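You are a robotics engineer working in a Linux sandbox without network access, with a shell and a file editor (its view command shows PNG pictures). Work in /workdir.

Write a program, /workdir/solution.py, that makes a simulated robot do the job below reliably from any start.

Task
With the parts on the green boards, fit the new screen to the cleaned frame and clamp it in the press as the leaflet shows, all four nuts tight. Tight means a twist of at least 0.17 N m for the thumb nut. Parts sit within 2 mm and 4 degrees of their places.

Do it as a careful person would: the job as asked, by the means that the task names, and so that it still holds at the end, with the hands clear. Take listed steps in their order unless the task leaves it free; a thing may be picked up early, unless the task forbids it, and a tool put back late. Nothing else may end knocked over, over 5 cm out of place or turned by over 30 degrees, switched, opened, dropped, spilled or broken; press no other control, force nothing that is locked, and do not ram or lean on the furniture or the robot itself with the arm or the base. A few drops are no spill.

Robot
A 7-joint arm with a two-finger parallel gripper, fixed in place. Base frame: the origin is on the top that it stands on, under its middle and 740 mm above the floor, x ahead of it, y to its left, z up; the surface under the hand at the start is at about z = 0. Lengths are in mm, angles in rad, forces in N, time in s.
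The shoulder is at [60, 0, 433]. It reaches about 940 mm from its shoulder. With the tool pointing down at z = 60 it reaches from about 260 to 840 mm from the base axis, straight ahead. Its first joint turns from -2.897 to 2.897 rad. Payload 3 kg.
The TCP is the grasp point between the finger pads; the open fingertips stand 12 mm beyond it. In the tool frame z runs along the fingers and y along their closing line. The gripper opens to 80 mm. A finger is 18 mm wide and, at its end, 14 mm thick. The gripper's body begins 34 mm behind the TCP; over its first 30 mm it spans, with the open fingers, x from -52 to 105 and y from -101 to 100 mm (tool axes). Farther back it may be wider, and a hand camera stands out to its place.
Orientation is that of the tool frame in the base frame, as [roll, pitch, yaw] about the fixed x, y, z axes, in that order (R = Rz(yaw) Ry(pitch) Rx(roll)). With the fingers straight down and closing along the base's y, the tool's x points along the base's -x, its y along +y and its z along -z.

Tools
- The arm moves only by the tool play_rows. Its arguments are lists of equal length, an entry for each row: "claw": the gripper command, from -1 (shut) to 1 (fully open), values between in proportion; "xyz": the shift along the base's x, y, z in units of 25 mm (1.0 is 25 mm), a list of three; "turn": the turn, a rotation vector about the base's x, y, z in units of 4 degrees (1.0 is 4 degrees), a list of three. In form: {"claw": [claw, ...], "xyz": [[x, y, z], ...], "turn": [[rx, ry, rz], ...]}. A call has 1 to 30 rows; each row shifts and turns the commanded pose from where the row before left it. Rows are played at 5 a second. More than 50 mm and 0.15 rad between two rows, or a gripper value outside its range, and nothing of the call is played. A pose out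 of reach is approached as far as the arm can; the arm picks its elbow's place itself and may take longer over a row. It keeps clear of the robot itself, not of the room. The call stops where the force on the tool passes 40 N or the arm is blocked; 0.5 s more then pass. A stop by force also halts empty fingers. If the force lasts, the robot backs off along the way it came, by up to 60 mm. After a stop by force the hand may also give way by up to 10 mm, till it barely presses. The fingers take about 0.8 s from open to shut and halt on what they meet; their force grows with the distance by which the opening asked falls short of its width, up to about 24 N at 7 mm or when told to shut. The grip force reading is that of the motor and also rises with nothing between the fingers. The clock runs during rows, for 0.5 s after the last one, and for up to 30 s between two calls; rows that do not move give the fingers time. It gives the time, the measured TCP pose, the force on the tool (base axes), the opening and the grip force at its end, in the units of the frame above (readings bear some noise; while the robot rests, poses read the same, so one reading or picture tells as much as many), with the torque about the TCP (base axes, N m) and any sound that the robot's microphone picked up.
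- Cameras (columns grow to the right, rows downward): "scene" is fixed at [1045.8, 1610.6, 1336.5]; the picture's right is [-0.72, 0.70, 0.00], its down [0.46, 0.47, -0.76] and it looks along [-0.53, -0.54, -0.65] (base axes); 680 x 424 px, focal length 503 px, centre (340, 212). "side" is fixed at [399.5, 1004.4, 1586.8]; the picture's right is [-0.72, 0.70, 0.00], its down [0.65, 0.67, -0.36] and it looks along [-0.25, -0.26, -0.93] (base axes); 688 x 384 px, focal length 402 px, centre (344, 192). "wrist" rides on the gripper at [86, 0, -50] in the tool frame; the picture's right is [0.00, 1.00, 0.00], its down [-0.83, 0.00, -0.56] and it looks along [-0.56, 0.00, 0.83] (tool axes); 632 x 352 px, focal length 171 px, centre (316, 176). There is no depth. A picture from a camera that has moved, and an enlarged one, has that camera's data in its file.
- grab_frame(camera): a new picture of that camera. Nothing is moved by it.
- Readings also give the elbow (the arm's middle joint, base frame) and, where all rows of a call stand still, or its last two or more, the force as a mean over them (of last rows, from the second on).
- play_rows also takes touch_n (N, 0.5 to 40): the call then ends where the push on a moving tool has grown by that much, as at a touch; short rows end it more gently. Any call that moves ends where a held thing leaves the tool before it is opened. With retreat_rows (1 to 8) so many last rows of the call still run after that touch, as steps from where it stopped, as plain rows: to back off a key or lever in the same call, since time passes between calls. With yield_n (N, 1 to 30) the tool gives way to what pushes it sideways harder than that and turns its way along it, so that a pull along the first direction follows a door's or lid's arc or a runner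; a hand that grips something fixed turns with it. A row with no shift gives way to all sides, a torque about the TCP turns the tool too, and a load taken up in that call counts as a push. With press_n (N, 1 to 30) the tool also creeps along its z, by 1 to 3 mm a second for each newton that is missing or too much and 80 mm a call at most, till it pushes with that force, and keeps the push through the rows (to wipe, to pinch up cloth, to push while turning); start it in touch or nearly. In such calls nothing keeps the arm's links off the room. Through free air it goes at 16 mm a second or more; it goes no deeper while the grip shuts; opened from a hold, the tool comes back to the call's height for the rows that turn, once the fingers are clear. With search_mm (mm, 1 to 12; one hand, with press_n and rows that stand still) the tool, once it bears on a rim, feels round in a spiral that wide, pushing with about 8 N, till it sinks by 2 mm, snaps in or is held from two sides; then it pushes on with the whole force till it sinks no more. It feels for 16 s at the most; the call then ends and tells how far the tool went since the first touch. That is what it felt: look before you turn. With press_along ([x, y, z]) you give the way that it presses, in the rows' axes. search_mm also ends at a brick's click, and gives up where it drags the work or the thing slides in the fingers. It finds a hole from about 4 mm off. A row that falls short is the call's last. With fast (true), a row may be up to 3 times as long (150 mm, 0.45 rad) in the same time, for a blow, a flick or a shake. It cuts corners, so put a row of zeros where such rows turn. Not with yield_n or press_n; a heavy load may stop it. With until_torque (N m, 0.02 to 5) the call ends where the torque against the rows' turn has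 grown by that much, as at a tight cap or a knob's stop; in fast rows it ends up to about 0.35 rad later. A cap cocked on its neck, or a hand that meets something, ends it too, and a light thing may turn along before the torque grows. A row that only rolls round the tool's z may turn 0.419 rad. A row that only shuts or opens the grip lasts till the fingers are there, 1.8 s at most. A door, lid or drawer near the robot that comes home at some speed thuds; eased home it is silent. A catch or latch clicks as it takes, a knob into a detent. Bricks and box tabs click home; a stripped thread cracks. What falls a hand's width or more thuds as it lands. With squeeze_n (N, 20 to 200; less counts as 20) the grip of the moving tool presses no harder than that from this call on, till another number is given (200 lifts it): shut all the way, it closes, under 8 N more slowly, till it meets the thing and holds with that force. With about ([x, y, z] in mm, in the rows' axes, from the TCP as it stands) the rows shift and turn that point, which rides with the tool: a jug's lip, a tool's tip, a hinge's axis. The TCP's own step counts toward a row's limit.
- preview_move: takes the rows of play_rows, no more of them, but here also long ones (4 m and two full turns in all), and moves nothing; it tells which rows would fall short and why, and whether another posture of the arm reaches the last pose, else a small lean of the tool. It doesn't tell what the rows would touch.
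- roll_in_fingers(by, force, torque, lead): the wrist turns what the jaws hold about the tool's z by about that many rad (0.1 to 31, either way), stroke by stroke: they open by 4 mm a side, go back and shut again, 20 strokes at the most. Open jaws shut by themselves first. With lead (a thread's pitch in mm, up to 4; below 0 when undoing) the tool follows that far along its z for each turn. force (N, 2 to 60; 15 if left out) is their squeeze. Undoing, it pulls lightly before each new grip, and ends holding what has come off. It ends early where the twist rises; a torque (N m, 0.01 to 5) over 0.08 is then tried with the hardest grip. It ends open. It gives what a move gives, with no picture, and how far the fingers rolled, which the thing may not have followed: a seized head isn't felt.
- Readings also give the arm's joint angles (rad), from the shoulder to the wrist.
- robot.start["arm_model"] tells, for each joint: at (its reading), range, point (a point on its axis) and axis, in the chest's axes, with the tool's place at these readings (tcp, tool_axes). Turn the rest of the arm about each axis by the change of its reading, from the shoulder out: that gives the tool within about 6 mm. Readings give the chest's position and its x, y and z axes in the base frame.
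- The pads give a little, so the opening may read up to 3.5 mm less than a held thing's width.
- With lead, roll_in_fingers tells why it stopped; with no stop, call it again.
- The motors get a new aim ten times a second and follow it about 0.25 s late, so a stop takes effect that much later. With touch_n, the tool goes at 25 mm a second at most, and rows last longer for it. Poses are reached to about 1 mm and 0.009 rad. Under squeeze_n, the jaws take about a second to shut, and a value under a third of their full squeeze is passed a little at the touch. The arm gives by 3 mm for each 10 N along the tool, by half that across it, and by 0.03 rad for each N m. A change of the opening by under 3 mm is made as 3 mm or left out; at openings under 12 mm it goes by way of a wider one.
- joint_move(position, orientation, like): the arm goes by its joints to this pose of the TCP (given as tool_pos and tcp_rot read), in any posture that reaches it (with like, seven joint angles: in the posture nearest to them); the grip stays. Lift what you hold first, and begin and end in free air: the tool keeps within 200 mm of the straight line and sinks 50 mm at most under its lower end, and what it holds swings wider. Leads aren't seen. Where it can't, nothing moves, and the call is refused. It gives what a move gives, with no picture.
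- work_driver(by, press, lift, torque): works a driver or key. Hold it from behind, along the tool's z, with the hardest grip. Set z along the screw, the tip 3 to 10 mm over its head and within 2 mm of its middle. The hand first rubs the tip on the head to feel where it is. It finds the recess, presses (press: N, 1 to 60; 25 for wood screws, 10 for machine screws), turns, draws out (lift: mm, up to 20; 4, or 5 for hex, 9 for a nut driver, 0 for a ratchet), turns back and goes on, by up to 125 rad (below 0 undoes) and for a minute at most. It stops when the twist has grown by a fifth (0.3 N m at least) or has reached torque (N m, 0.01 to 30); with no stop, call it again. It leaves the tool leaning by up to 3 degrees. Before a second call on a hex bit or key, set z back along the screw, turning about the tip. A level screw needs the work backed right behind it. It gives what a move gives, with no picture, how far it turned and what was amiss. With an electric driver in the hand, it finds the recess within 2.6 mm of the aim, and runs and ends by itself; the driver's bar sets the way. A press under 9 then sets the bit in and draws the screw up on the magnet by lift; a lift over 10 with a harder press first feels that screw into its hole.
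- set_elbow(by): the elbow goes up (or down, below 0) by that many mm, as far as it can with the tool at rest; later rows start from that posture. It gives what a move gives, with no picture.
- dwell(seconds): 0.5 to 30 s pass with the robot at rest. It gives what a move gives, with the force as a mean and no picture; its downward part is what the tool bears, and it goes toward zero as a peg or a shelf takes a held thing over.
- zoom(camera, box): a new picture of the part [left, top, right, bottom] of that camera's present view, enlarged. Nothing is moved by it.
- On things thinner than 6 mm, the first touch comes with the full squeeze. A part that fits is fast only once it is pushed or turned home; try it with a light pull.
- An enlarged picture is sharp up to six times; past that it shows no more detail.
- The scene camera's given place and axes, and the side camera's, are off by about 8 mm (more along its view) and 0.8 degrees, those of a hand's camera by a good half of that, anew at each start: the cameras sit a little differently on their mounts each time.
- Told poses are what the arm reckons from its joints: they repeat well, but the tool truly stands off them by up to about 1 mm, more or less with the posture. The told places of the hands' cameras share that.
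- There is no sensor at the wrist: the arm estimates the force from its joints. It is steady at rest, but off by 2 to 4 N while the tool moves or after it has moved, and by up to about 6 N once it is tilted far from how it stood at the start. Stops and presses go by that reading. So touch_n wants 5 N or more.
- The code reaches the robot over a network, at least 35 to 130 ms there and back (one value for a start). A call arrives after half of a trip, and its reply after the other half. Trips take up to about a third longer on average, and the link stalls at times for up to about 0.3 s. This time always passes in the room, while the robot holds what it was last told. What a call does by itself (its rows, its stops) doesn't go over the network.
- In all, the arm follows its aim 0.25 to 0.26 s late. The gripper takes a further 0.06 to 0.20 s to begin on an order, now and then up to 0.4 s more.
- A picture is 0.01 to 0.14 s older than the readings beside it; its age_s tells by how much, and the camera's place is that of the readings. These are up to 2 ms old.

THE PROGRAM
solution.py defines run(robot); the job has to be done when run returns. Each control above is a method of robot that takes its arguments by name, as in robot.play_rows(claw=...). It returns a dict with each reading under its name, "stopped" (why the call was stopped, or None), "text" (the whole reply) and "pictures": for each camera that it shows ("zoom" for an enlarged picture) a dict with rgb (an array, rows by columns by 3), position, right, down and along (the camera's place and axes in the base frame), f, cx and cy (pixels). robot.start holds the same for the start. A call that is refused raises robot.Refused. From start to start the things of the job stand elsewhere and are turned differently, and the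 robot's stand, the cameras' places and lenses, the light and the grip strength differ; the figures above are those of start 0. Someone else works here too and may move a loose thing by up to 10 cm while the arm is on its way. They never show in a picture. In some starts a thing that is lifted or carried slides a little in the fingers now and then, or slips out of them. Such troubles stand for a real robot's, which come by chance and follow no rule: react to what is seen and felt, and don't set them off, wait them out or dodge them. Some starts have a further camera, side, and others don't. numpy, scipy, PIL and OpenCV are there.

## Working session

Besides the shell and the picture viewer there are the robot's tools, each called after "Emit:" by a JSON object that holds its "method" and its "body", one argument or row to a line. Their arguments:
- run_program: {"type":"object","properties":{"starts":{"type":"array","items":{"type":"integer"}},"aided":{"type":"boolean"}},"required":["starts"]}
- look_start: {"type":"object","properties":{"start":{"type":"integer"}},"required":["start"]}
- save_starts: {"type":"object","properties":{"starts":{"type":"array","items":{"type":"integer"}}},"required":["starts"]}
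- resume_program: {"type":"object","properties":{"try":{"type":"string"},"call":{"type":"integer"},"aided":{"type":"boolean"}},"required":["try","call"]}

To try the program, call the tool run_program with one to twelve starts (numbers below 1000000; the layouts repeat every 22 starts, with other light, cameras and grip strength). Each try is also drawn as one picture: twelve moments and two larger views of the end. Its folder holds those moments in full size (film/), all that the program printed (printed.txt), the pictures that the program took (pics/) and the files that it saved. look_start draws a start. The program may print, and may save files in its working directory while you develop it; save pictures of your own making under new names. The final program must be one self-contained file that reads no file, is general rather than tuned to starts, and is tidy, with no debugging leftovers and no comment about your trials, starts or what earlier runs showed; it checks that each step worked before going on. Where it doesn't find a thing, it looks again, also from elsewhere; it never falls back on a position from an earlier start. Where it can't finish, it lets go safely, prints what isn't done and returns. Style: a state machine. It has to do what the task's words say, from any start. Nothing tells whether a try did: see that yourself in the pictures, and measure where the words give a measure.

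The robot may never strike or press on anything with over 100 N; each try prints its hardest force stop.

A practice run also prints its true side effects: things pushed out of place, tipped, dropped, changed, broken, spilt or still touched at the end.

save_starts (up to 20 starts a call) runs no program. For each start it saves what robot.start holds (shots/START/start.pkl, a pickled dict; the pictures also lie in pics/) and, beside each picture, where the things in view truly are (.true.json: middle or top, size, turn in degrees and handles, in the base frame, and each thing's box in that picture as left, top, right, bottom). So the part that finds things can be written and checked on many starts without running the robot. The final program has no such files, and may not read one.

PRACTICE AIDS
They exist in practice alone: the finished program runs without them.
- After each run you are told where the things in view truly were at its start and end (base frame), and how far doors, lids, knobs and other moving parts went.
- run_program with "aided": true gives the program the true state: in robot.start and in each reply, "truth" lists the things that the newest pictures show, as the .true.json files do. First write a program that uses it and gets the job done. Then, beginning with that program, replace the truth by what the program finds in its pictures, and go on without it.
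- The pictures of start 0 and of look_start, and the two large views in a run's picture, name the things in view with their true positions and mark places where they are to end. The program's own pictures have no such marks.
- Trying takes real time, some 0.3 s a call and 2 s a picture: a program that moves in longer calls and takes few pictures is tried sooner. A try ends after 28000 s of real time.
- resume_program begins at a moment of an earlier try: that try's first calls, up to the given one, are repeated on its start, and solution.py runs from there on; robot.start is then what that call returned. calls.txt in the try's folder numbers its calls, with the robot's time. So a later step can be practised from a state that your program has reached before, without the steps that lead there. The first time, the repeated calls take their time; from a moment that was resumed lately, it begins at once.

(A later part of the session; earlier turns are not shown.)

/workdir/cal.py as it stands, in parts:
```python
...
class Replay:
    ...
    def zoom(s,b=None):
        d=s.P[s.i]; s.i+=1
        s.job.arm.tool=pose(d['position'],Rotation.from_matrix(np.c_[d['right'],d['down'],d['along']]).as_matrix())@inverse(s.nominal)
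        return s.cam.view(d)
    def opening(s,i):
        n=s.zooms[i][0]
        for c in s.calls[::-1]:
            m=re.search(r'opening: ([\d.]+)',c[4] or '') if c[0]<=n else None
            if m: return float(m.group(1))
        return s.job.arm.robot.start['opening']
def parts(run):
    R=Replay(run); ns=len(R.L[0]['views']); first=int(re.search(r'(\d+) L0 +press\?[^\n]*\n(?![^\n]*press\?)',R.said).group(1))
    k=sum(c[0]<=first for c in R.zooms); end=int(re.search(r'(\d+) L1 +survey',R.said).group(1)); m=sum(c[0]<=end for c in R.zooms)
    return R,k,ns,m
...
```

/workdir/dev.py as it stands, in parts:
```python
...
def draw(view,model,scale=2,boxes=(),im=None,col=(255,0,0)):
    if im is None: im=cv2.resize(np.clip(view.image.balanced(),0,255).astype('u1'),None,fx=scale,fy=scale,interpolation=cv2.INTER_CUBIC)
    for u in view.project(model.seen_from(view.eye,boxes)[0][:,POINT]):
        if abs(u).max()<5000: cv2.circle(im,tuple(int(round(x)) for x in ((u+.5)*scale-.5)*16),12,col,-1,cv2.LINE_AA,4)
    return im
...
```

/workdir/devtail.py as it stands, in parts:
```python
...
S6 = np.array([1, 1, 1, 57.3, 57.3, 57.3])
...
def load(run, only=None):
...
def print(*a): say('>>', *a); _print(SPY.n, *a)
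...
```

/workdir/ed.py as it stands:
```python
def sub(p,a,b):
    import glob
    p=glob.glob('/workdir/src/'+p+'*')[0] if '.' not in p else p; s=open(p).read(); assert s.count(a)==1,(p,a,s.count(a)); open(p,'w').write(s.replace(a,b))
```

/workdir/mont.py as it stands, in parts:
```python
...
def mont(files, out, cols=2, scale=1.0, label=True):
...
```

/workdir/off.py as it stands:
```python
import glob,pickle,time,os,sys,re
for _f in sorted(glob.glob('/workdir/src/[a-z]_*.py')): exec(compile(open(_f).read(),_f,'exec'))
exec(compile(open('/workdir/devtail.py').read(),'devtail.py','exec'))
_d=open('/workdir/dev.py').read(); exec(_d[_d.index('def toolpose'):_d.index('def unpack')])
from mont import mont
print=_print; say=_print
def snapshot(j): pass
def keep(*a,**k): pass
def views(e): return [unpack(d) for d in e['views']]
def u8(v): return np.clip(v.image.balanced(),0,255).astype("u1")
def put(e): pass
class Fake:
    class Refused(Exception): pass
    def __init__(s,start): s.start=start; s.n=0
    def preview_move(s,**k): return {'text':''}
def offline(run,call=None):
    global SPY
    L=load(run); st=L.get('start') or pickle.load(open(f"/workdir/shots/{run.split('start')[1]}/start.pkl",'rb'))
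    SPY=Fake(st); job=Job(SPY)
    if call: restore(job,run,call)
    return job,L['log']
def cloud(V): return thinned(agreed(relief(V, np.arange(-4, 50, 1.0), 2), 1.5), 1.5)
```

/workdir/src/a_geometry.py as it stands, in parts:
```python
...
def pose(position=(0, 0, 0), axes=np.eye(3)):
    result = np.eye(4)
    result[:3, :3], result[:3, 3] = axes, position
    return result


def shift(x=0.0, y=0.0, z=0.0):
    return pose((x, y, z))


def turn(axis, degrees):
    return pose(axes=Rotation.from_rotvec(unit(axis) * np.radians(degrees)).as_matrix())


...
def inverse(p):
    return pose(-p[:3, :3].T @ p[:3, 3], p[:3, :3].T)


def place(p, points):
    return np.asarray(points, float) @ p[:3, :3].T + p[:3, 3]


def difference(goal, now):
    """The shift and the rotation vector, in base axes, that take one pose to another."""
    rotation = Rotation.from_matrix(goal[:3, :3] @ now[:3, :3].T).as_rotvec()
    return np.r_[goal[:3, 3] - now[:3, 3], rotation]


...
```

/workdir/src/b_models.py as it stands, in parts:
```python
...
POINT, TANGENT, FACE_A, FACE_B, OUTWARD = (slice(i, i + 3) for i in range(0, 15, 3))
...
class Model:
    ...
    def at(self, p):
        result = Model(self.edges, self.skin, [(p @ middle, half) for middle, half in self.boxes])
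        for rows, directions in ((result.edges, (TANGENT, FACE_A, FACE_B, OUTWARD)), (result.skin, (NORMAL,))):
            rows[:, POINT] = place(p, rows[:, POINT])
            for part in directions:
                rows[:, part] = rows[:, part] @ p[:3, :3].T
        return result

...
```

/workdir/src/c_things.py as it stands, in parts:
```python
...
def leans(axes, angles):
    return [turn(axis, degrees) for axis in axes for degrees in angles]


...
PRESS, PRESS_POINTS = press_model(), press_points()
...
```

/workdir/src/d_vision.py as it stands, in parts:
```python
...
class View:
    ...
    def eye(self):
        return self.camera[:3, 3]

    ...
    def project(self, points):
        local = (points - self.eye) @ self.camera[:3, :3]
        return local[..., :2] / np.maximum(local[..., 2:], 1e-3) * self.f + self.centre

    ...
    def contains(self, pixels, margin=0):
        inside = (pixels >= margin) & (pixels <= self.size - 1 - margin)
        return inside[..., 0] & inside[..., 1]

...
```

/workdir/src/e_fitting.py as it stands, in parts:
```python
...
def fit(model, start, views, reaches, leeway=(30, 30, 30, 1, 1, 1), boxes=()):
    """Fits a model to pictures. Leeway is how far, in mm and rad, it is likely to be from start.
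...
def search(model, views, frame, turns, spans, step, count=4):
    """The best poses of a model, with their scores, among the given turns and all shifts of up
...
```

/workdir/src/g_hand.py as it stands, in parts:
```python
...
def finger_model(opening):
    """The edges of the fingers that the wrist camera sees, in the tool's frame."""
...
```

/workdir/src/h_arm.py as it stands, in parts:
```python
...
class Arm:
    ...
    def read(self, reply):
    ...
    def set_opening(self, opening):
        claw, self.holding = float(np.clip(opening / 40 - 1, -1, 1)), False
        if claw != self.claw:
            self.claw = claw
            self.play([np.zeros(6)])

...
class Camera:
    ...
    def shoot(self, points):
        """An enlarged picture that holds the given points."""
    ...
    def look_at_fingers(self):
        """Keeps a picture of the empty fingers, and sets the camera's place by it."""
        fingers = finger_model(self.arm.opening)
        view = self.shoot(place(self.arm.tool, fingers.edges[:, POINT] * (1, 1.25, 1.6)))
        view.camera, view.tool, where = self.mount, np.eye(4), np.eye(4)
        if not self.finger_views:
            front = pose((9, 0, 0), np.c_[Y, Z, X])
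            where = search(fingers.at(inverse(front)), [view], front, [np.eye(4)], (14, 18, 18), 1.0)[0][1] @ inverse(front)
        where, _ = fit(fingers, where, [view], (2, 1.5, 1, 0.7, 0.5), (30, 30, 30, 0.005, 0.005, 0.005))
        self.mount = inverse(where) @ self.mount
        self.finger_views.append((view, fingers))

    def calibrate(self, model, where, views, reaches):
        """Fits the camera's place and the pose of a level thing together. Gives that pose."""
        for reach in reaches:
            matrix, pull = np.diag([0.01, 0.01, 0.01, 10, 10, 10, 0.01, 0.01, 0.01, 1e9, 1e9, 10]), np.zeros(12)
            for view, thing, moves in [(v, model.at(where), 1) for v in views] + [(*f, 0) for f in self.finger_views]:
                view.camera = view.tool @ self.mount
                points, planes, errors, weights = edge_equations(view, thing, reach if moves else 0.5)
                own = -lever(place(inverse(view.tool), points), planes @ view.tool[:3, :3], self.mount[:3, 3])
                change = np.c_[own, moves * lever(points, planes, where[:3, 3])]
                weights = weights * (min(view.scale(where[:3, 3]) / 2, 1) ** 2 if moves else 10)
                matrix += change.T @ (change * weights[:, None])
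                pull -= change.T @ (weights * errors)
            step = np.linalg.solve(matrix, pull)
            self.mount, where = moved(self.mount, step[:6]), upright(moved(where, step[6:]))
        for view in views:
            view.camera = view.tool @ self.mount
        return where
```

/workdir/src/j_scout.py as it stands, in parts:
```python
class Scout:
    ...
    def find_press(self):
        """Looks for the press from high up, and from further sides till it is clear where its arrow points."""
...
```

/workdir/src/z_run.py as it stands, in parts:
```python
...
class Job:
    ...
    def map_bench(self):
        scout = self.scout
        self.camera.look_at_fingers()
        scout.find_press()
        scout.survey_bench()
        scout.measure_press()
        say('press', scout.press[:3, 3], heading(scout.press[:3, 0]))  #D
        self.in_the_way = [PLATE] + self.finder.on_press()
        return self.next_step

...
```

View /workdir/v/a.png

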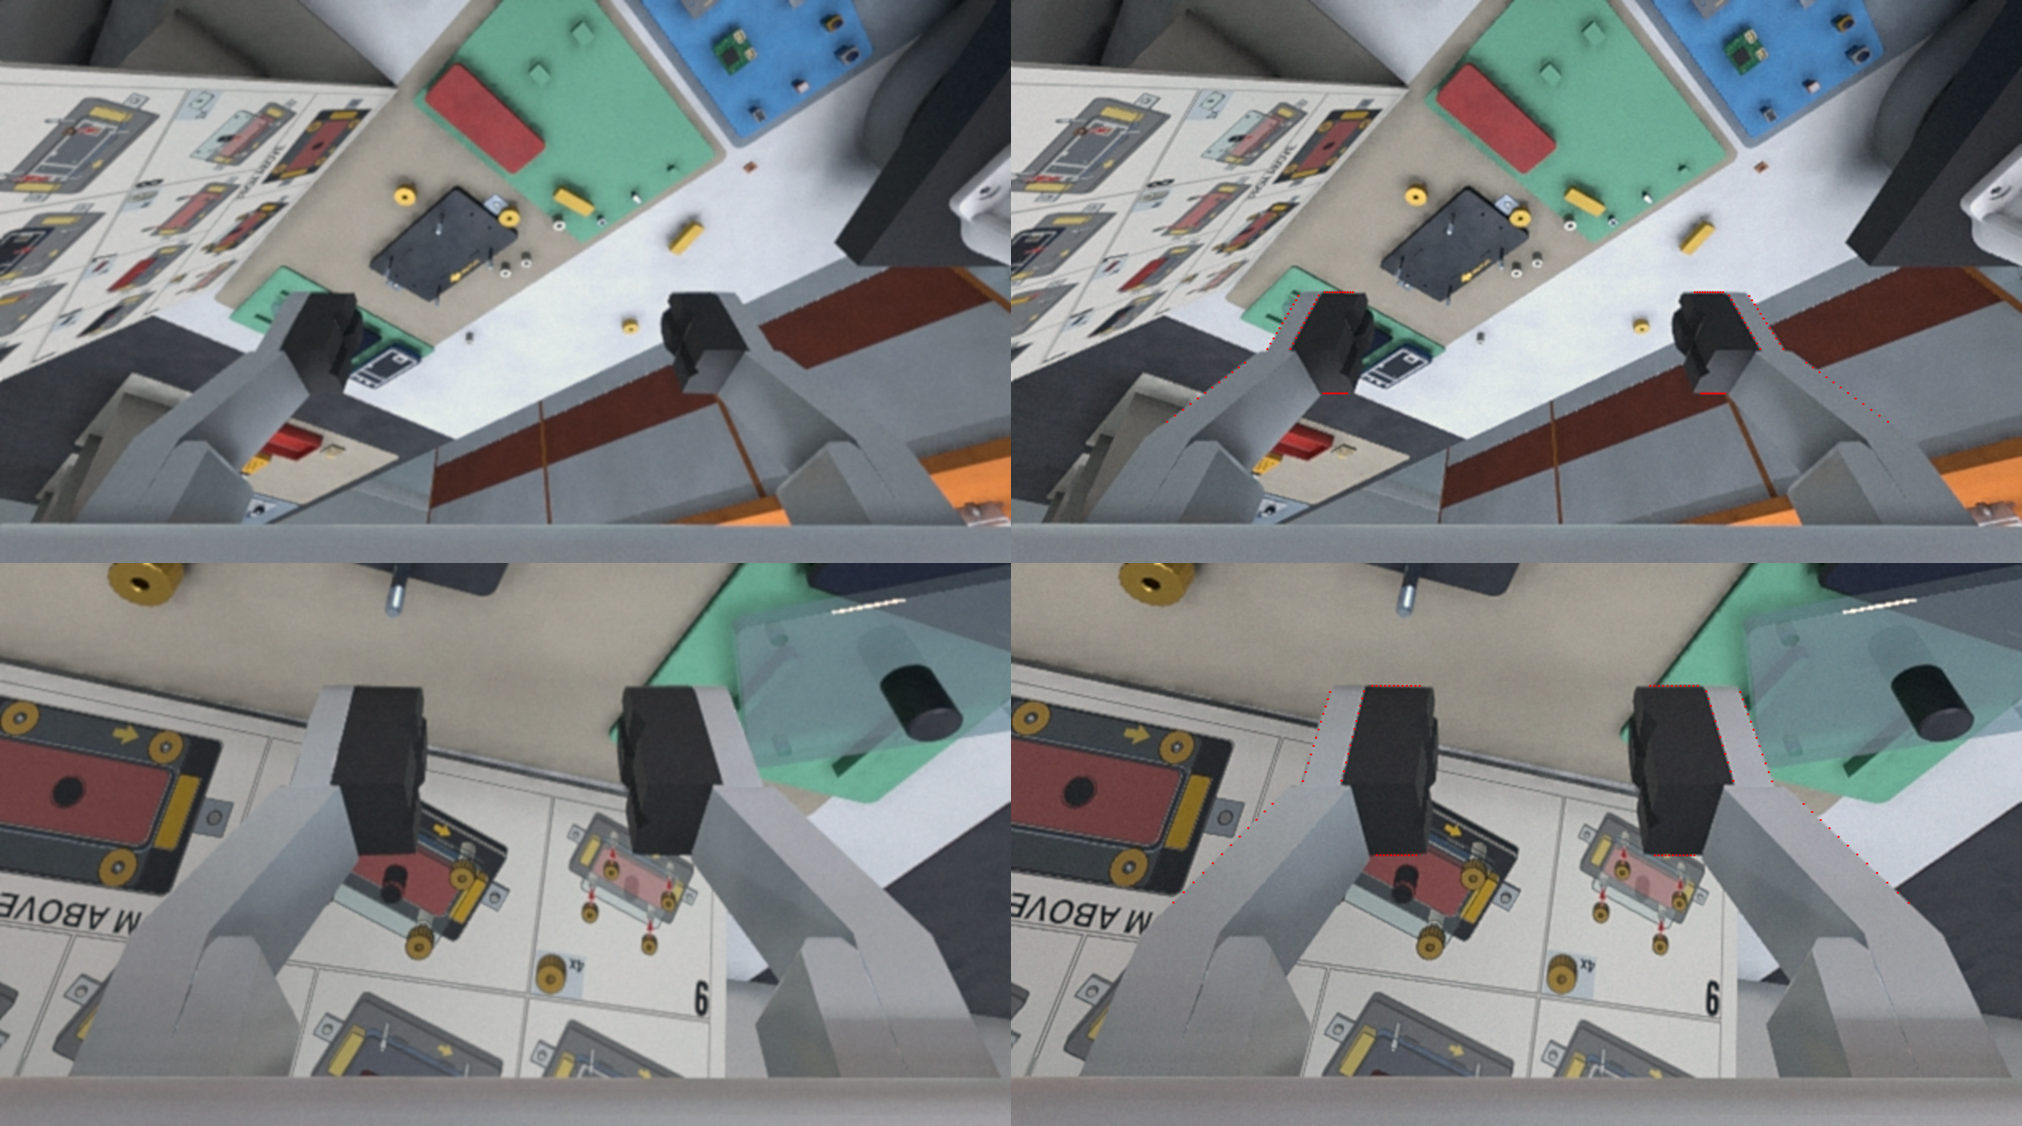

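```bash
cd /workdir && cp -r src old/src_049b && cat > e_.py <<'E'
from ed import sub
sub('h_', '''        """Keeps a picture of the empty fingers, and sets the camera's place by it."""
        fingers = finger_model(self.arm.opening)
        view = self.shoot(place(self.arm.tool, fingers.edges[:, POINT] * (1, 1.25, 1.6)))
        view.camera, view.tool, where = self.mount, np.eye(4), np.eye(4)
        if not self.finger_views:
            front = pose((9, 0, 0), np.c_[Y, Z, X])
            where = search(fingers.at(inverse(front)), [view], front, [np.eye(4)], (14, 18, 18), 1.0)[0][1] @ inverse(front)
        where, _ = fit(fingers, where, [view], (2, 1.5, 1, 0.7, 0.5), (30, 30, 30, 0.005, 0.005, 0.005))
        self.mount = inverse(where) @ self.mount
        self.finger_views.append((view, fingers))
''','''        """Keeps a picture of the empty fingers, and sets the camera to the place that all such pictures agree on."""
        fingers = finger_model(self.arm.opening)
        view = self.shoot(place(self.arm.tool, fingers.edges[:, POINT] * (1, 1.25, 1.6)))
        self.finger_views.append((view, fingers))
        for other, _ in self.finger_views:
            other.camera, other.tool = self.mount, np.eye(4)
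        front, leeway = pose((9, 0, 0), np.c_[Y, Z, X]), (30, 30, 30, 0.005, 0.005, 0.005)
        guesses = [search(fingers.at(inverse(front)), [view], shift(x=depth) @ front, [np.eye(4)], (14, 18, 0), 1.0)[0][1]
                   @ inverse(front) for depth in range(-16, 17, 2)]
        fits = [fit(fingers, guess, [view], (2, 1.5, 1, 0.7, 0.5), leeway)[0] for guess in guesses + [np.eye(4)]]
        shares = [sum(fit(model, where, [other], (0.7, 0.5), leeway)[1] for other, model in self.finger_views) for where in fits]
        self.mount = inverse(fits[np.argmax(shares)]) @ self.mount
        say('  fingers', -fits[np.argmax(shares)][:3, 3], '%.2f' % (max(shares) / len(self.finger_views)))  #D
''')
sub('h_','''        """Fits the camera's place and the pose of a level thing together. Gives that pose."""
        for reach in reaches:
''','''        """Fits the camera's place and the pose of a level thing together. Gives that pose."""
        for view in views:
            view.camera = view.tool @ self.mount
        showing = [view for view in views if view.contains(view.project(where[:3, 3]), 20)]
        where = search(model, showing or views, where, leans([Z], np.arange(-6, 7, 1.5)), (16, 16, 12), 2.0, 1)[0][1]
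        for reach in reaches:
''')
sub('z_','''        self.camera.look_at_fingers()
        scout.find_press()
''','''        for opening in (80, 30):
            self.arm.set_opening(opening)
            self.camera.look_at_fingers()
        self.arm.set_opening(80)
        scout.find_press()
''')
E
python3 e_.py && cat > q.py <<'E'
exec(open('cal.py').read().split("if __name__")[0])
for run in sys.argv[1:]:
    try: R,k,ns,m=parts(run)
    except Exception as x: print(run,x); continue
    cam=R.cam; S=load(run,())['snaps'][0]; t=time.time(); print(run)
    say=lambda *a:None
    def fing(i):
        R.i=i; R.job.arm.opening=R.opening(i) if i else 80.0
        cam.shoot=lambda p:R.zoom(); cam.look_at_fingers()
    fing(0); a=difference(cam.mount,S['mount'])[:3]; fing(m+3); b=difference(cam.mount,S['mount'])[:3]; t1=time.time()-t
    g=re.findall(r'press\? \S+ (\S+) (\S+) (\S+) \[([^\]]*)\] (\S+)',R.said); g=max(g,key=lambda r:float(r[0])-float(r[1]))
    P=pose([float(x) for x in g[3].split()])@turn(Z,float(g[4])); p0=P
    R.i=k; V=[R.zoom() for _ in range(m-k)]; t=time.time()
    P=cam.calibrate(PRESS,P,V,(6,4,3,2,1.5)); p1=P; t2=time.time()-t
    R.i=m; V=[R.zoom() for _ in range(3)]; R.i+=1; V+=[R.zoom() for _ in range(3)]; t=time.time()
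    P=cam.calibrate(PRESS,P,V,(3,2,1.5,1,.8,.6,.6)); t3=time.time()-t
    print('   fingers',a,b,'press',p0[:3,3]-P[:3,3],p1[:3,3]-P[:3,3],'final',P[:3,3],'vs old',P[:3,3]-S['press'][:3,3],difference(cam.mount,S['mount'])*S6,'share %.2f'%fit(PRESS,P,V,(.6,),(.01,)*6)[1],'%.1f %.1f %.1f'%(t1,t2,t3))
E
ls runs | grep -E '^04[89]_' > /tmp/rl; (python3 q.py $(grep 048 /tmp/rl) > /tmp/a.txt 2>&1 &) ; python3 q.py $(grep 049 /tmp/rl) > /tmp/b.txt 2>&1; sleep 5; cat /tmp/a.txt /tmp/b.txt | paste - - | cut -c1-230
```

```text
048_start20	   fingers [-0.1  0.3 -0.1] [-0.3  0.3 -0.1] press [-0.8 -2.5 -0.2] [-0.2  0.1 -0.1] final [566.1 218.8  12.1] vs old [ 0.1 -0.4 -0.0] [ 0.0  0.2  0.3  0.1 -0.1  0.1] share 0.65 0.7 1.8 0.7
048_start21	   fingers [ 0.2 -0.1  0.2] [-0.2 -0.1  0.5] press [-0.5 -3.4  4.4] [-1.2  0.0  0.3] final [601.7 255.2  12.3] vs old [ 1.0  0.8 -0.4] [ 0.1 -0.7  0.6 -0.2 -0.3 -0.3] share 0.43 0.5 2.2 1.1
048_start30	   fingers [ 0.0 -0.5 -0.1] [ 0.0 -0.4 -0.1] press [-0.2  0.2 -0.5] [ 0.4 -0.2 -0.3] final [294.4 505.4  12.2] vs old [-0.9  0.4 -0.3] [-0.1  0.0 -0.5 -0.0  0.3  0.0] share 0.51 0.9 2.3 1.2
048_start39	   fingers [ 0.1 -0.2  0.3] [ 0.1 -0.1  0.2] press [-0.3  1.9  0.2] [ 0.2 -0.2 -0.4] final [294.7 504.1  11.8] vs old [-0.2 -0.6 -0.3] [-0.0  0.3 -0.0  0.1  0.0  0.1] share 0.56 1.1 2.7 1.2
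048_start46	   fingers [-0.4  0.1 -0.5] [-0.5  0.2 -0.4] press [-0.2 -4.0 -1.2] [-0.1 -0.7 -0.1] final [295.9 405.4  12.3] vs old [1.1 0.5 0.2] [ 0.1  0.2  0.4 -0.0 -0.2  0.1] share 0.47 0.9 2.6 1.2
048_start47	   fingers [-0.2 -0.2 -0.4] [-0.0 -0.2 -0.3] press [-1.8  1.0 -0.9] [ 0.4  0.5 -0.5] final [294.6 504.3  12.4] vs old [-0.5 -0.7  0.0] [ 0.0 -0.0 -0.1  0.2  0.0 -0.1] share 0.56 1.0 2.4 1.2
048_start49	   fingers [ 0.0 -0.7  0.3] [ 0.0 -0.6  0.2] press [-0.1  0.1 -0.8] [-1.9  0.2  0.3] final [495.0 149.0  11.5] vs old [ 1.4  0.9 -0.6] [ 0.3 -0.5  0.9 -0.2 -0.5 -0.2] share 0.53 1.0 2.7 1.2
048_start56	   fingers [ 0.0 -0.5 -0.1] [-0.2 -0.3  0.1] press [-4.2  2.1  3.1] [ 1.0 -0.2 -0.4] final [566.1 289.3  12.6] vs old [ 0.2 -0.5  0.2] [ 0.2  0.1  0.4  0.1 -0.2  0.0] share 0.50 1.0 2.4 1.1
048_start57	   fingers [-0.4 -0.7 -0.3] [-0.3 -0.6 -0.3] press [-5.1 -0.0 -0.6] [-0.1 -0.7 -0.0] final [296.0 604.9  12.6] vs old [ 0.5 -0.2 -0.1] [ 0.0  0.4  0.5  0.0 -0.3  0.2] share 0.58 1.0 2.2 1.2
048_start58	   fingers [-0.0 -0.9 -0.1] [-0.3 -0.7  0.1] press [-2.3  1.6  1.7] [-0.5  0.0  0.1] final [566.5 290.0  12.0] vs old [ 0.5  0.1 -0.4] [ 0.1  0.1  0.4  0.0 -0.2  0.0] share 0.56 0.8 1.5 0.7
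048_start59	   fingers [0.2 1.5 0.6] [0.1 1.2 0.4] press [ 3.5 -5.5  0.2] [-0.7 -0.4 -0.2] final [566.1 149.0  12.2] vs old [ 0.4  0.5 -0.2] [ 0.2 -0.3  0.4 -0.2 -0.2 -0.1] share 0.46 0.6 2.4 1.2
048_start63	   fingers [-0.4 -0.3 -0.7] [-0.3 -0.2 -0.5] press [ 1.9  2.3 -0.0] [ 0.2  0.1 -0.1] final [ 219.8 -565.3   12.3] vs old [ 0.7  0.1 -0.3] [ 0.0  0.1  0.4  0.1 -0.2  0.0] share 0.57 0.9 1.6 0.7
049_start20	   fingers [-0.1  0.2 -0.0] [-0.2  0.2 -0.0] press [-0.9 -2.5 -0.2] [-0.0  0.1 -0.2] final [566.2 218.8  12.1] vs old [ 0.5 -0.3 -0.4] [ 0.0 -0.1  0.5  0.1 -0.3 -0.1] share 0.64 0.9 1.9 1.1
049_start30	   fingers [ 0.0 -0.3  0.0] [ 0.1 -0.3 -0.0] press [-0.2 -0.3  0.0] [ 0.3 -0.1 -0.4] final [294.5 505.4  12.2] vs old [-0.7  0.4 -0.3] [-0.1  0.1 -0.4  0.1  0.2  0.1] share 0.54 0.5 1.7 1.2
049_start43	   fingers [-0.0 -0.0 -0.1] [ 0.0 -0.1 -0.1] press [-1.1  0.2  0.2] [ 0.5 -0.1 -0.5] final [601.5 254.1  12.2] vs old [ 0.2 -0.5  0.1] [ 0.1 -0.3  0.2  0.0 -0.1 -0.2] share 0.51 0.9 2.5 1.3
049_start56	   fingers [ 0.1 -0.5 -0.1] [-0.2 -0.4  0.1] press [-4.2  2.5  4.6] [ 0.6 -0.2 -0.4] final [566.2 289.4  12.5] vs old [ 0.7 -0.6 -0.1] [ 0.2  0.1  0.4  0.1 -0.3  0.0] share 0.52 0.9 2.3 1.3
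049_start61	   fingers [ 0.2 -1.3  0.4] [ 0.1 -1.1  0.5] press [-3.9  3.5 -0.1] [-0.1 -0.2  0.6] final [296.1 505.7  12.0] vs old [ 0.7  0.1 -0.4] [ 0.1 -0.0  0.5 -0.1 -0.2  0.0] share 0.52 1.0 2.6 1.2
049_start68	   fingers [-0.2  0.8 -0.0] [-0.2  0.6 -0.1] press [ 0.2 -2.8 -0.1] [ 0.0 -1.2 -0.6] final [295.8 405.5  12.4] vs old [ 0.6  0.9 -0.0] [-0.1 -0.1  0.2 -0.1 -0.1 -0.0] share 0.54 1.0 2.7 1.1
049_start69	   fingers [0.5 0.5 0.8] [0.0 0.4 1.0] press [-0.7  2.0  0.4] [-0.5 -0.8 -0.4] final [296.6 505.1  12.9] vs old [0.6 0.6 0.3] [ 0.1 -0.1  0.4 -0.1 -0.2 -0.0] share 0.50 1.0 2.6 1.2
049_start71	   fingers [0.2 0.5 0.6] [-0.0  0.4  0.5] press [ 2.3  0.9 -0.3] [1.0 0.4 0.0] final [495.3 148.0  12.2] vs old [ 0.4 -0.2 -0.2] [ 0.0  0.3  0.2  0.2 -0.1  0.1] share 0.44 1.1 2.4 1.2
049_start79	   fingers [0.3 0.3 1.0] [0.2 0.1 0.9] press [-8.4 -4.1  6.4] [-2.8  0.9  0.3] final [294.9 607.9  13.1] vs old [ 9.5  2.4 -6.4] [ 0.2 -0.4  0.7 -0.1 -0.4 -0.2] share 0.38 0.6 1.4 1.0
049_start80	   fingers [ 0.0 -0.5  0.1] [-0.1 -0.4  0.2] press [-3.7  1.6  2.7] [0.5 0.1 0.0] final [567.4 289.3  12.6] vs old [ 1.1 -0.3 -0.1] [ 0.1 -0.1  0.3  0.1 -0.2 -0.0] share 0.61 0.6 1.7 0.8
049_start81	   fingers [-0.3 -0.7 -0.3] [-0.3 -0.5 -0.3] press [-1.3  1.8  1.8] [ 0.6 -1.4 -0.6] final [564.9 148.2  12.5] vs old [-0.7 -0.2  0.2] [-0.2  0.0 -0.3  0.0  0.2  0.0] share 0.51 1.0 2.4 1.0
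049_start85	   fingers [-4.4 -3.2  2.0] [-4.3 -3.2  1.8] press [5.0 2.3 3.7] [-0.9 -0.8 -0.6] final [ 218.3 -566.7   12.5] vs old [-1.0  1.2 -0.9] [-4.5 -3.0  1.4 -0.4  1.0 -0.2] share 0.56 0.9 1.7 0.7
```

```bash
cd /workdir && cat > q.py <<'E'
exec(open('cal.py').read().split("if __name__")[0])
OLD=os.environ.get('OLD')
if OLD: exec(open('old/src_049b/h_arm.py').read())
for run in sys.argv[1:]:
    R,k,ns,m=parts(run)
    cam=R.cam; LL=load(run,()); S=LL['snaps'][0]; t=time.time(); print(run,[t['centre'] for t in LL['truth'] if 'press' in t['name'] and 'pla' not in t['name'] and 'pad' not in t['name']][:1], S['press'][:3,3])
    say=lambda *a:None
    def fing(i):
        R.i=i; R.job.arm.opening=R.opening(i) if i else 80.0
        cam.shoot=lambda p:R.zoom(); cam.look_at_fingers()
    fing(0)
    if not OLD: fing(m+3)
    g=re.findall(r'press\? \S+ (\S+) (\S+) (\S+) \[([^\]]*)\] (\S+)',R.said); g=max(g,key=lambda r:float(r[0])-float(r[1]))
    P=pose([float(x) for x in g[3].split()])@turn(Z,float(g[4])); p0=P
    R.i=k; V=[R.zoom() for _ in range(m-k)]; t=time.time()
    P=cam.calibrate(PRESS,P,V,(6,4,3,2,1.5)); p1=P; t2=time.time()-t
    if OLD: fing(m+3)
    R.i=m; V=[R.zoom() for _ in range(3)]; R.i+=1; V+=[R.zoom() for _ in range(3)]; t=time.time()
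    P=cam.calibrate(PRESS,P,V,(3,2,1.5,1,.8,.6,.6)); t3=time.time()-t
    print('   final',P[:3,3],'vs old',P[:3,3]-S['press'][:3,3],difference(cam.mount,S['mount'])*S6,'share %.2f'%fit(PRESS,P,V,(.6,),(.01,)*6)[1])
mont([cv2.resize(draw(v,PRESS.at(P),2),(948,528)) for v in V],'v/a.png',2,1,label=False)
E
OLD=1 python3 q.py 048_start21 048_start49 049_start80 049_start79;  python3 q.py 048_start21 048_start49 049_start80 049_start79; cat runs/049_start79/pics/$(ls runs/049_start79/pics | grep zoom.json | head -1)
```

```text
048_start21 [] [600.7 254.4  12.7]
   final [601.7 255.2  12.3] vs old [ 1.0  0.8 -0.4] [ 0.1 -0.7  0.6 -0.3 -0.3 -0.3] share 0.43
048_start49 [] [493.6 148.1  12.1]
   final [495.0 149.0  11.5] vs old [ 1.4  0.9 -0.6] [ 0.3 -0.5  0.9 -0.2 -0.5 -0.2] share 0.53
049_start80 [] [566.3 289.6  12.7]
   final [567.4 289.3  12.6] vs old [ 1.1 -0.3 -0.1] [ 0.1 -0.1  0.3  0.1 -0.2 -0.0] share 0.61
049_start79 [] [285.3 605.6  19.5]
   final [285.7 605.6  20.3] vs old [0.4 0.0 0.9] [ 0.0 -0.3  0.3 -0.1 -0.2 -0.1] share 0.06
048_start21 [] [600.7 254.4  12.7]
   final [601.7 255.2  12.3] vs old [ 1.0  0.8 -0.4] [ 0.1 -0.7  0.6 -0.2 -0.3 -0.3] share 0.43
048_start49 [] [493.6 148.1  12.1]
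   final [495.0 149.0  11.5] vs old [ 1.4  0.9 -0.6] [ 0.3 -0.5  0.9 -0.2 -0.5 -0.2] share 0.53
049_start80 [] [566.3 289.6  12.7]
   final [567.4 289.3  12.6] vs old [ 1.1 -0.3 -0.1] [ 0.1 -0.1  0.3  0.1 -0.2 -0.0] share 0.61
049_start79 [] [285.3 605.6  19.5]
   final [294.9 607.9  13.1] vs old [ 9.5  2.4 -6.4] [ 0.2 -0.4  0.7 -0.1 -0.4 -0.2] share 0.38
{"position": [-263.8, 438.2, 321.7], "right": [0.0036, 1.0, -0.0089], "down": [0.8287, 0.002, 0.5597], "along": [0.5598, -0.0093, -0.8286], "f": 231.0, "cx": 319.4, "cy": 114.4, "age_s": 0.133}
```

View /workdir/v/a.png

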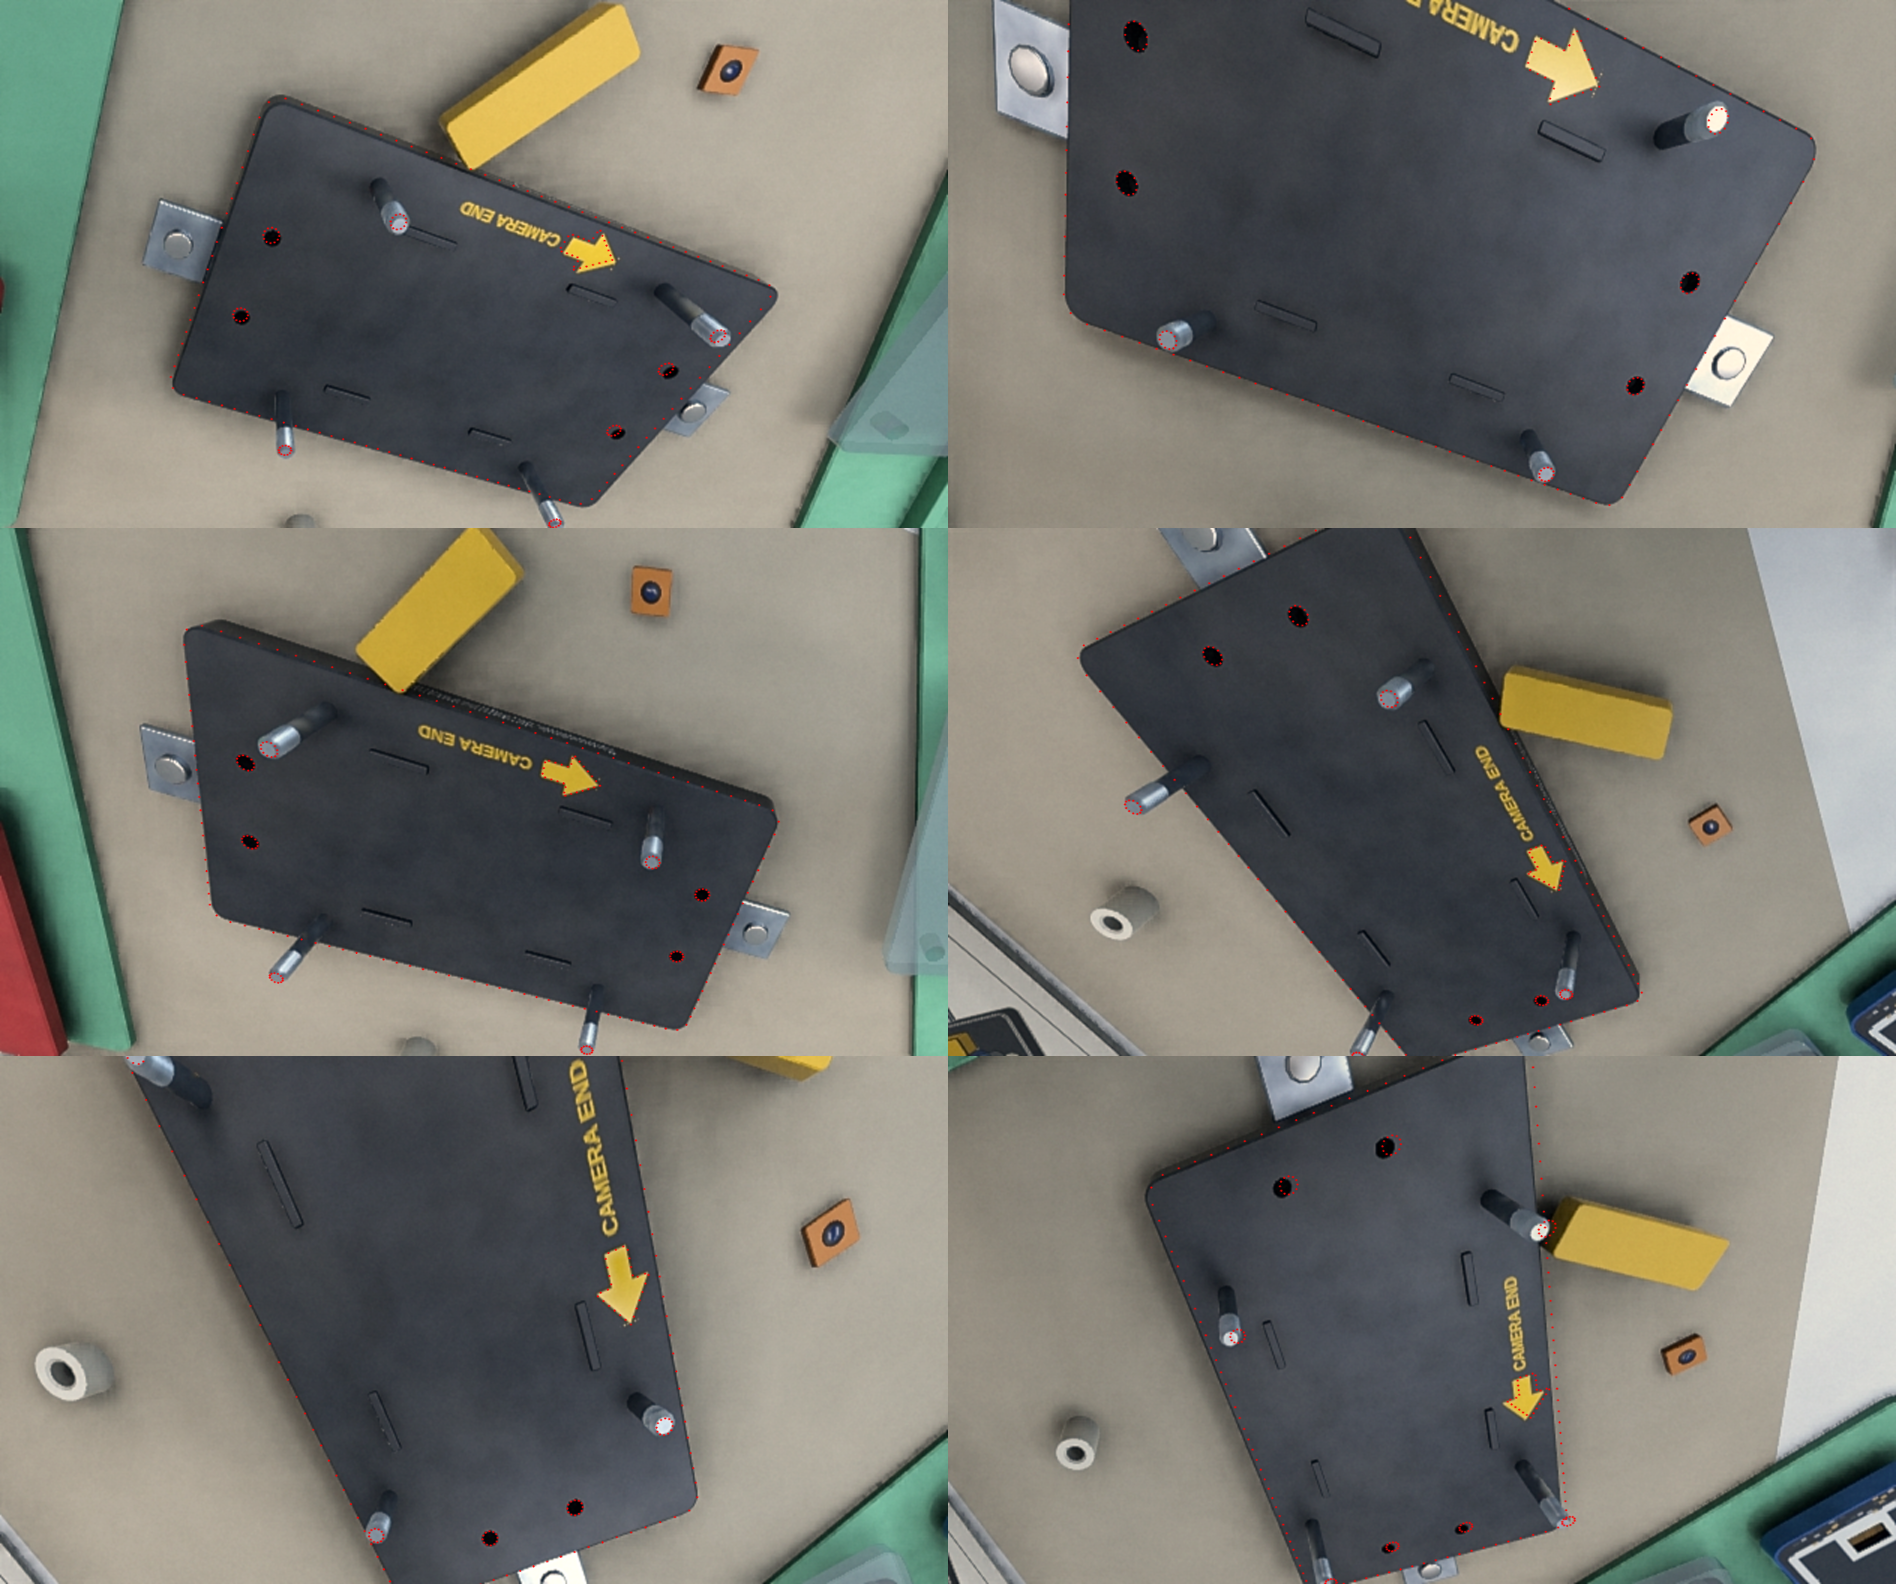

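```bash
cd /workdir && cat > q.py <<'E'
exec(open('cal.py').read().split("if __name__")[0])
for run in sys.argv[1:]:
    R,k,ns,m=parts(run); print(run,k,m)
    for i in list(range(0,m+7,3))+list(range(m,m+7)):
        n=R.zooms[i][0]; T=None
        for c in R.calls[::-1]:
            mm=re.search(r'tool_pos: \[([^\]]*)\]\ntcp_rot: \[([^\]]*)\]',c[4] or '') if c[0]<=n else None
            if mm: T=pose(eval(mm.group(1)),Rotation.from_euler('xyz',eval(mm.group(2))).as_matrix()); break
        if T is None: continue
        d=R.P[i]; C=pose(d['position'],Rotation.from_matrix(np.c_[d['right'],d['down'],d['along']]).as_matrix())
        print(i,n,c[0],difference(inverse(T)@C,R.nominal)*S6,T[:3,3])
E
python3 q.py 049_start79 048_start49
```

```text
049_start79 3 23
3 7 6 [ 0.8 -0.4  0.1 -0.0 -0.1 -0.0] [ 56.7 300.5 336.5]
6 13 12 [ 0.4 -0.3  0.3 -0.1 -0.1 -0.0] [ 61.9 759.6 336.8]
9 19 18 [ 0.7 -0.1  0.1 -0.0 -0.1 -0.1] [199.7 446.9 336.9]
12 25 24 [ 0.6  0.1  0.4 -0.1 -0.1 -0.1] [339.4 445.6 336.8]
15 31 30 [ 0.4 -0.1  0.1 -0.1 -0.1  0.0] [404.4 655.7 337.3]
18 37 36 [ 0.4 -0.2  0.5 -0.0 -0.1 -0.1] [477.2 265.8 337.0]
21 43 42 [ 0.3 -0.2  0.0  0.0 -0.1  0.0] [252.9 475.4 405.0]
24 50 49 [ 0.4 -0.2  0.3 -0.1 -0.1  0.0] [368.3 637.4 156.0]
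27 58 57 [-0.7 -0.1  0.1 -0.1 -0.1  0.1] [204.1 614.4 156.4]
23 48 47 [ 0.1 -0.2  0.1 -0.1 -0.0 -0.1] [289.2 529.1 157.1]
24 50 49 [ 0.4 -0.2  0.3 -0.1 -0.1  0.0] [368.3 637.4 156.0]
25 52 51 [ 0.3 -0.2 -0.3 -0.1 -0.1  0.0] [239.5 672.4 155.8]
26 54 53 [ 0.2 -0.3 -0.1 -0.0 -0.1 -0.0] [239.3 672.4 155.7]
27 58 57 [-0.7 -0.1  0.1 -0.1 -0.1  0.1] [204.1 614.4 156.4]
28 60 59 [-0.4 -0.2  0.0 -0.0 -0.2  0.0] [313.7 690.3 156.4]
29 62 61 [-0.8 -0.5  0.0  0.0 -0.1  0.1] [346.1 559.5 156.9]
048_start49 5 25
3 6 5 [ 0.2 -0.4 -0.4 -0.0  0.1 -0.1] [485.5 146.2 429.9]
6 11 10 [ 1.2  0.2  0.3  0.0  0.1 -0.0] [250.2 231.7 338.0]
9 17 16 [ 1.3  0.4  0.0 -0.0  0.1  0.0] [574.4 353.9 338.2]
12 23 22 [ 1.2  0.5  0.1  0.1  0.1 -0.0] [353.2 -62.8 338.3]
15 29 28 [ 1.3 -0.1 -0.1 -0.2  0.2 -0.1] [546.7 127.3 337.8]
18 35 34 [ 1.3  0.5 -0.1  0.2  0.1 -0.1] [645.9  29.6 337.3]
21 41 40 [ 0.4  0.8  0.2  0.1  0.2 -0.0] [478.2  83.8 405.7]
24 47 46 [1.4 0.6 0.1 0.1 0.0 0.0] [379.7 -15.3 405.3]
27 54 53 [ 1.2  0.3  0.1 -0.0  0.1 -0.1] [506.9 227.3 150.3]
30 62 61 [-0.2 -0.0  0.6  0.0 -0.1 -0.0] [573.0 184.8 148.8]
25 50 49 [ 0.7  0.0  0.1 -0.1  0.1 -0.0] [441.3  90.0 149.3]
26 52 51 [-0.3  0.9 -0.1 -0.1 -0.0  0.0] [573.5 111.4 148.6]
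27 54 53 [ 1.2  0.3  0.1 -0.0  0.1 -0.1] [506.9 227.3 150.3]
28 56 55 [ 0.9  0.2  0.1  0.0  0.1 -0.1] [506.8 227.3 150.3]
29 60 59 [-0.0 -0.5 -0.0 -0.0  0.1  0.0] [440.6 208.1 150.0]
30 62 61 [-0.2 -0.0  0.6  0.0 -0.1 -0.0] [573.0 184.8 148.8]
31 64 63 [-0.4 -0.2  0.2  0.1  0.1  0.1] [504.8  71.0 149.6]
```

```bash
cd /workdir && python3 - <<'E'
s=open('cal.py').read()
s=s.replace("""        s.job.arm.tool=pose(d['position'],Rotation.from_matrix(np.c_[d['right'],d['down'],d['along']]).as_matrix())@inverse(s.nominal)
""","""        n=s.zooms[s.i-1][0]
        for c in s.calls[::-1]:
            mm=re.search(r'tool_pos: \\[([^\\]]*)\\]\\ntcp_rot: \\[([^\\]]*)\\]',c[4] or '') if c[0]<=n else None
            if mm: s.job.arm.tool=pose(eval(mm.group(1)),Rotation.from_euler('xyz',eval(mm.group(2))).as_matrix()); break
""")
open('cal.py','w').write(s)
E
cat > q.py <<'E'
exec(open('cal.py').read().split("if __name__")[0])
for run in sys.argv[1:]:
    R,k,ns,m=parts(run)
    cam=R.cam; S=load(run,())['snaps'][0]; t=time.time(); print(run)
    say=lambda *a:None
    def fing(i):
        R.i=i; R.job.arm.opening=R.opening(i) if i else 80.0
        cam.shoot=lambda p:R.zoom(); cam.look_at_fingers()
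    fing(0); fing(m+3)
    g=re.findall(r'press\? \S+ (\S+) (\S+) (\S+) \[([^\]]*)\] (\S+)',R.said); g=max(g,key=lambda r:float(r[0])-float(r[1]))
    P=pose([float(x) for x in g[3].split()])@turn(Z,float(g[4])); p0=P
    R.i=k; V=[R.zoom() for _ in range(m-k)]; t=time.time()
    P=cam.calibrate(PRESS,P,V,(6,4,3,2,1.5)); p1=P; fing(m+3)
    R.i=m; V=[R.zoom() for _ in range(3)]; R.i+=1; V+=[R.zoom() for _ in range(3)]; t=time.time()
    P=cam.calibrate(PRESS,P,V,(3,2,1.5,1,.8,.6,.6)); t3=time.time()-t
    print('   ',p1[:3,3]-P[:3,3],'final',P[:3,3],'vs old',P[:3,3]-S['press'][:3,3],difference(cam.mount,S['mount'])*S6,'share %.2f'%fit(PRESS,P,V,(.6,),(.01,)*6)[1])
E
(python3 q.py $(grep 048 /tmp/rl) > /tmp/a.txt 2>&1 &) ; python3 q.py $(grep 049 /tmp/rl) > /tmp/b.txt 2>&1; sleep 8; cat /tmp/a.txt /tmp/b.txt | paste - - | cut -c1-230
```

```text
048_start20	    [ 0.3 -1.0  0.0] final [566.1 219.1  12.1] vs old [ 0.0  0.0 -0.0] [-0.1  0.0 -0.0 -0.0  0.0  0.0] share 0.58
048_start21	    [ 1.1 -0.9 -0.1] final [600.8 254.4  12.6] vs old [ 0.0 -0.0 -0.0] [-0.1 -0.0  0.0  0.0 -0.0 -0.0] share 0.43
048_start30	    [-0.0 -0.0 -0.0] final [295.3 504.9  12.5] vs old [ 0.0 -0.0  0.0] [ 0.0 -0.0 -0.0 -0.0 -0.0 -0.0] share 0.53
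048_start39	    [ 0.8 -0.0 -0.2] final [294.8 504.8  12.1] vs old [-0.0  0.0  0.0] [ 0.0  0.0 -0.0 -0.0  0.0  0.0] share 0.59
048_start46	    [ 1.1 -0.1 -0.0] final [294.8 404.9  12.1] vs old [ 0.0 -0.0 -0.1] [-0.1  0.0  0.0  0.0  0.0 -0.0] share 0.56
048_start47	    [ 0.9 -0.2 -0.3] final [295.1 505.0  12.4] vs old [-0.0 -0.0  0.0] [ 0.1 -0.0  0.0  0.0 -0.0 -0.0] share 0.56
048_start49	    [ 0.4 -0.2 -0.2] final [493.6 148.1  12.1] vs old [ 0.0 -0.0 -0.0] [-0.1  0.0  0.0  0.0  0.0 -0.0] share 0.44
048_start56	    [-0.0 -0.5 -0.1] final [565.8 289.8  12.4] vs old [-0.0  0.0  0.0] [-0.0 -0.0 -0.0 -0.0  0.0 -0.0] share 0.55
048_start57	    [ 0.6 -0.4 -0.2] final [295.5 605.2  12.6] vs old [ 0.0  0.0 -0.1] [-0.1 -0.0  0.0 -0.0  0.0 -0.0] share 0.62
048_start58	    [ 1.0 -0.7 -0.3] final [566.0 289.9  12.3] vs old [ 0.0 -0.0 -0.0] [-0.1 -0.0  0.0  0.0  0.0 -0.0] share 0.52
048_start59	    [-0.0 -0.1 -0.3] final [565.6 148.5  12.3] vs old [-0.0  0.0 -0.0] [-0.0  0.0 -0.0 -0.0  0.0  0.0] share 0.58
048_start63	    [-1.1 -1.3  0.1] final [ 219.1 -565.5   12.6] vs old [-0.0 -0.0 -0.0] [-0.1 -0.0  0.0  0.0  0.0 -0.0] share 0.57
049_start20	    [ 0.6 -1.1 -0.5] final [565.8 219.2  12.5] vs old [ 0.0  0.1 -0.0] [-0.1 -0.0  0.0 -0.0  0.0 -0.0] share 0.53
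049_start30	    [ 0.8  0.1 -0.6] final [295.2 505.0  12.5] vs old [0.0 0.0 0.0] [ 0.0 -0.0  0.0  0.0 -0.0 -0.0] share 0.58
049_start43	    [ 0.4  0.2 -0.2] final [601.3 254.6  12.2] vs old [-0.0 -0.0  0.0] [ 0.1 -0.0 -0.0  0.0 -0.0 -0.0] share 0.52
049_start56	    [-0.2 -0.5 -0.4] final [565.5 289.9  12.5] vs old [ 0.0 -0.0  0.0] [-0.0 -0.0 -0.0 -0.0  0.0 -0.0] share 0.54
049_start61	    [ 1.0 -0.2 -0.1] final [295.4 505.5  12.3] vs old [ 0.0  0.0 -0.0] [-0.0 -0.0  0.0 -0.0  0.0  0.0] share 0.64
049_start68	    [ 0.7  0.2 -0.5] final [295.3 404.7  12.3] vs old [ 0.0  0.0 -0.1] [-0.1  0.0  0.0 -0.0  0.0 -0.0] share 0.58
049_start69	    [ 0.2 -0.9  0.1] final [296.0 504.6  12.5] vs old [-0.0  0.0 -0.0] [-0.1 -0.0  0.0 -0.0  0.0 -0.0] share 0.56
049_start71	    [ 0.5 -0.3 -0.2] final [494.9 148.2  12.4] vs old [ 0.0  0.0 -0.0] [-0.1 -0.0  0.0 -0.0  0.0 -0.0] share 0.57
049_start79	    [-2.9  0.3  0.3] final [295.6 607.9  13.0] vs old [10.3  2.4 -6.5] [ 0.3 -0.5  1.1 -0.1 -0.6 -0.3] share 0.43
049_start80	    [-0.0 -0.5  0.2] final [566.3 289.6  12.7] vs old [ 0.0 -0.0 -0.0] [-0.0 -0.0  0.0 -0.0  0.0 -0.0] share 0.64
049_start81	    [ 0.0 -0.3  0.2] final [565.7 148.5  12.3] vs old [ 0.0 -0.0 -0.0] [-0.1  0.0  0.0  0.0  0.0 -0.0] share 0.56
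049_start85	    [-0.1  0.1 -1.0] final [ 219.1 -566.0   12.8] vs old [-0.3  1.9 -0.6] [-4.3 -2.8  1.9 -0.4  0.7 -0.1] share 0.51
```

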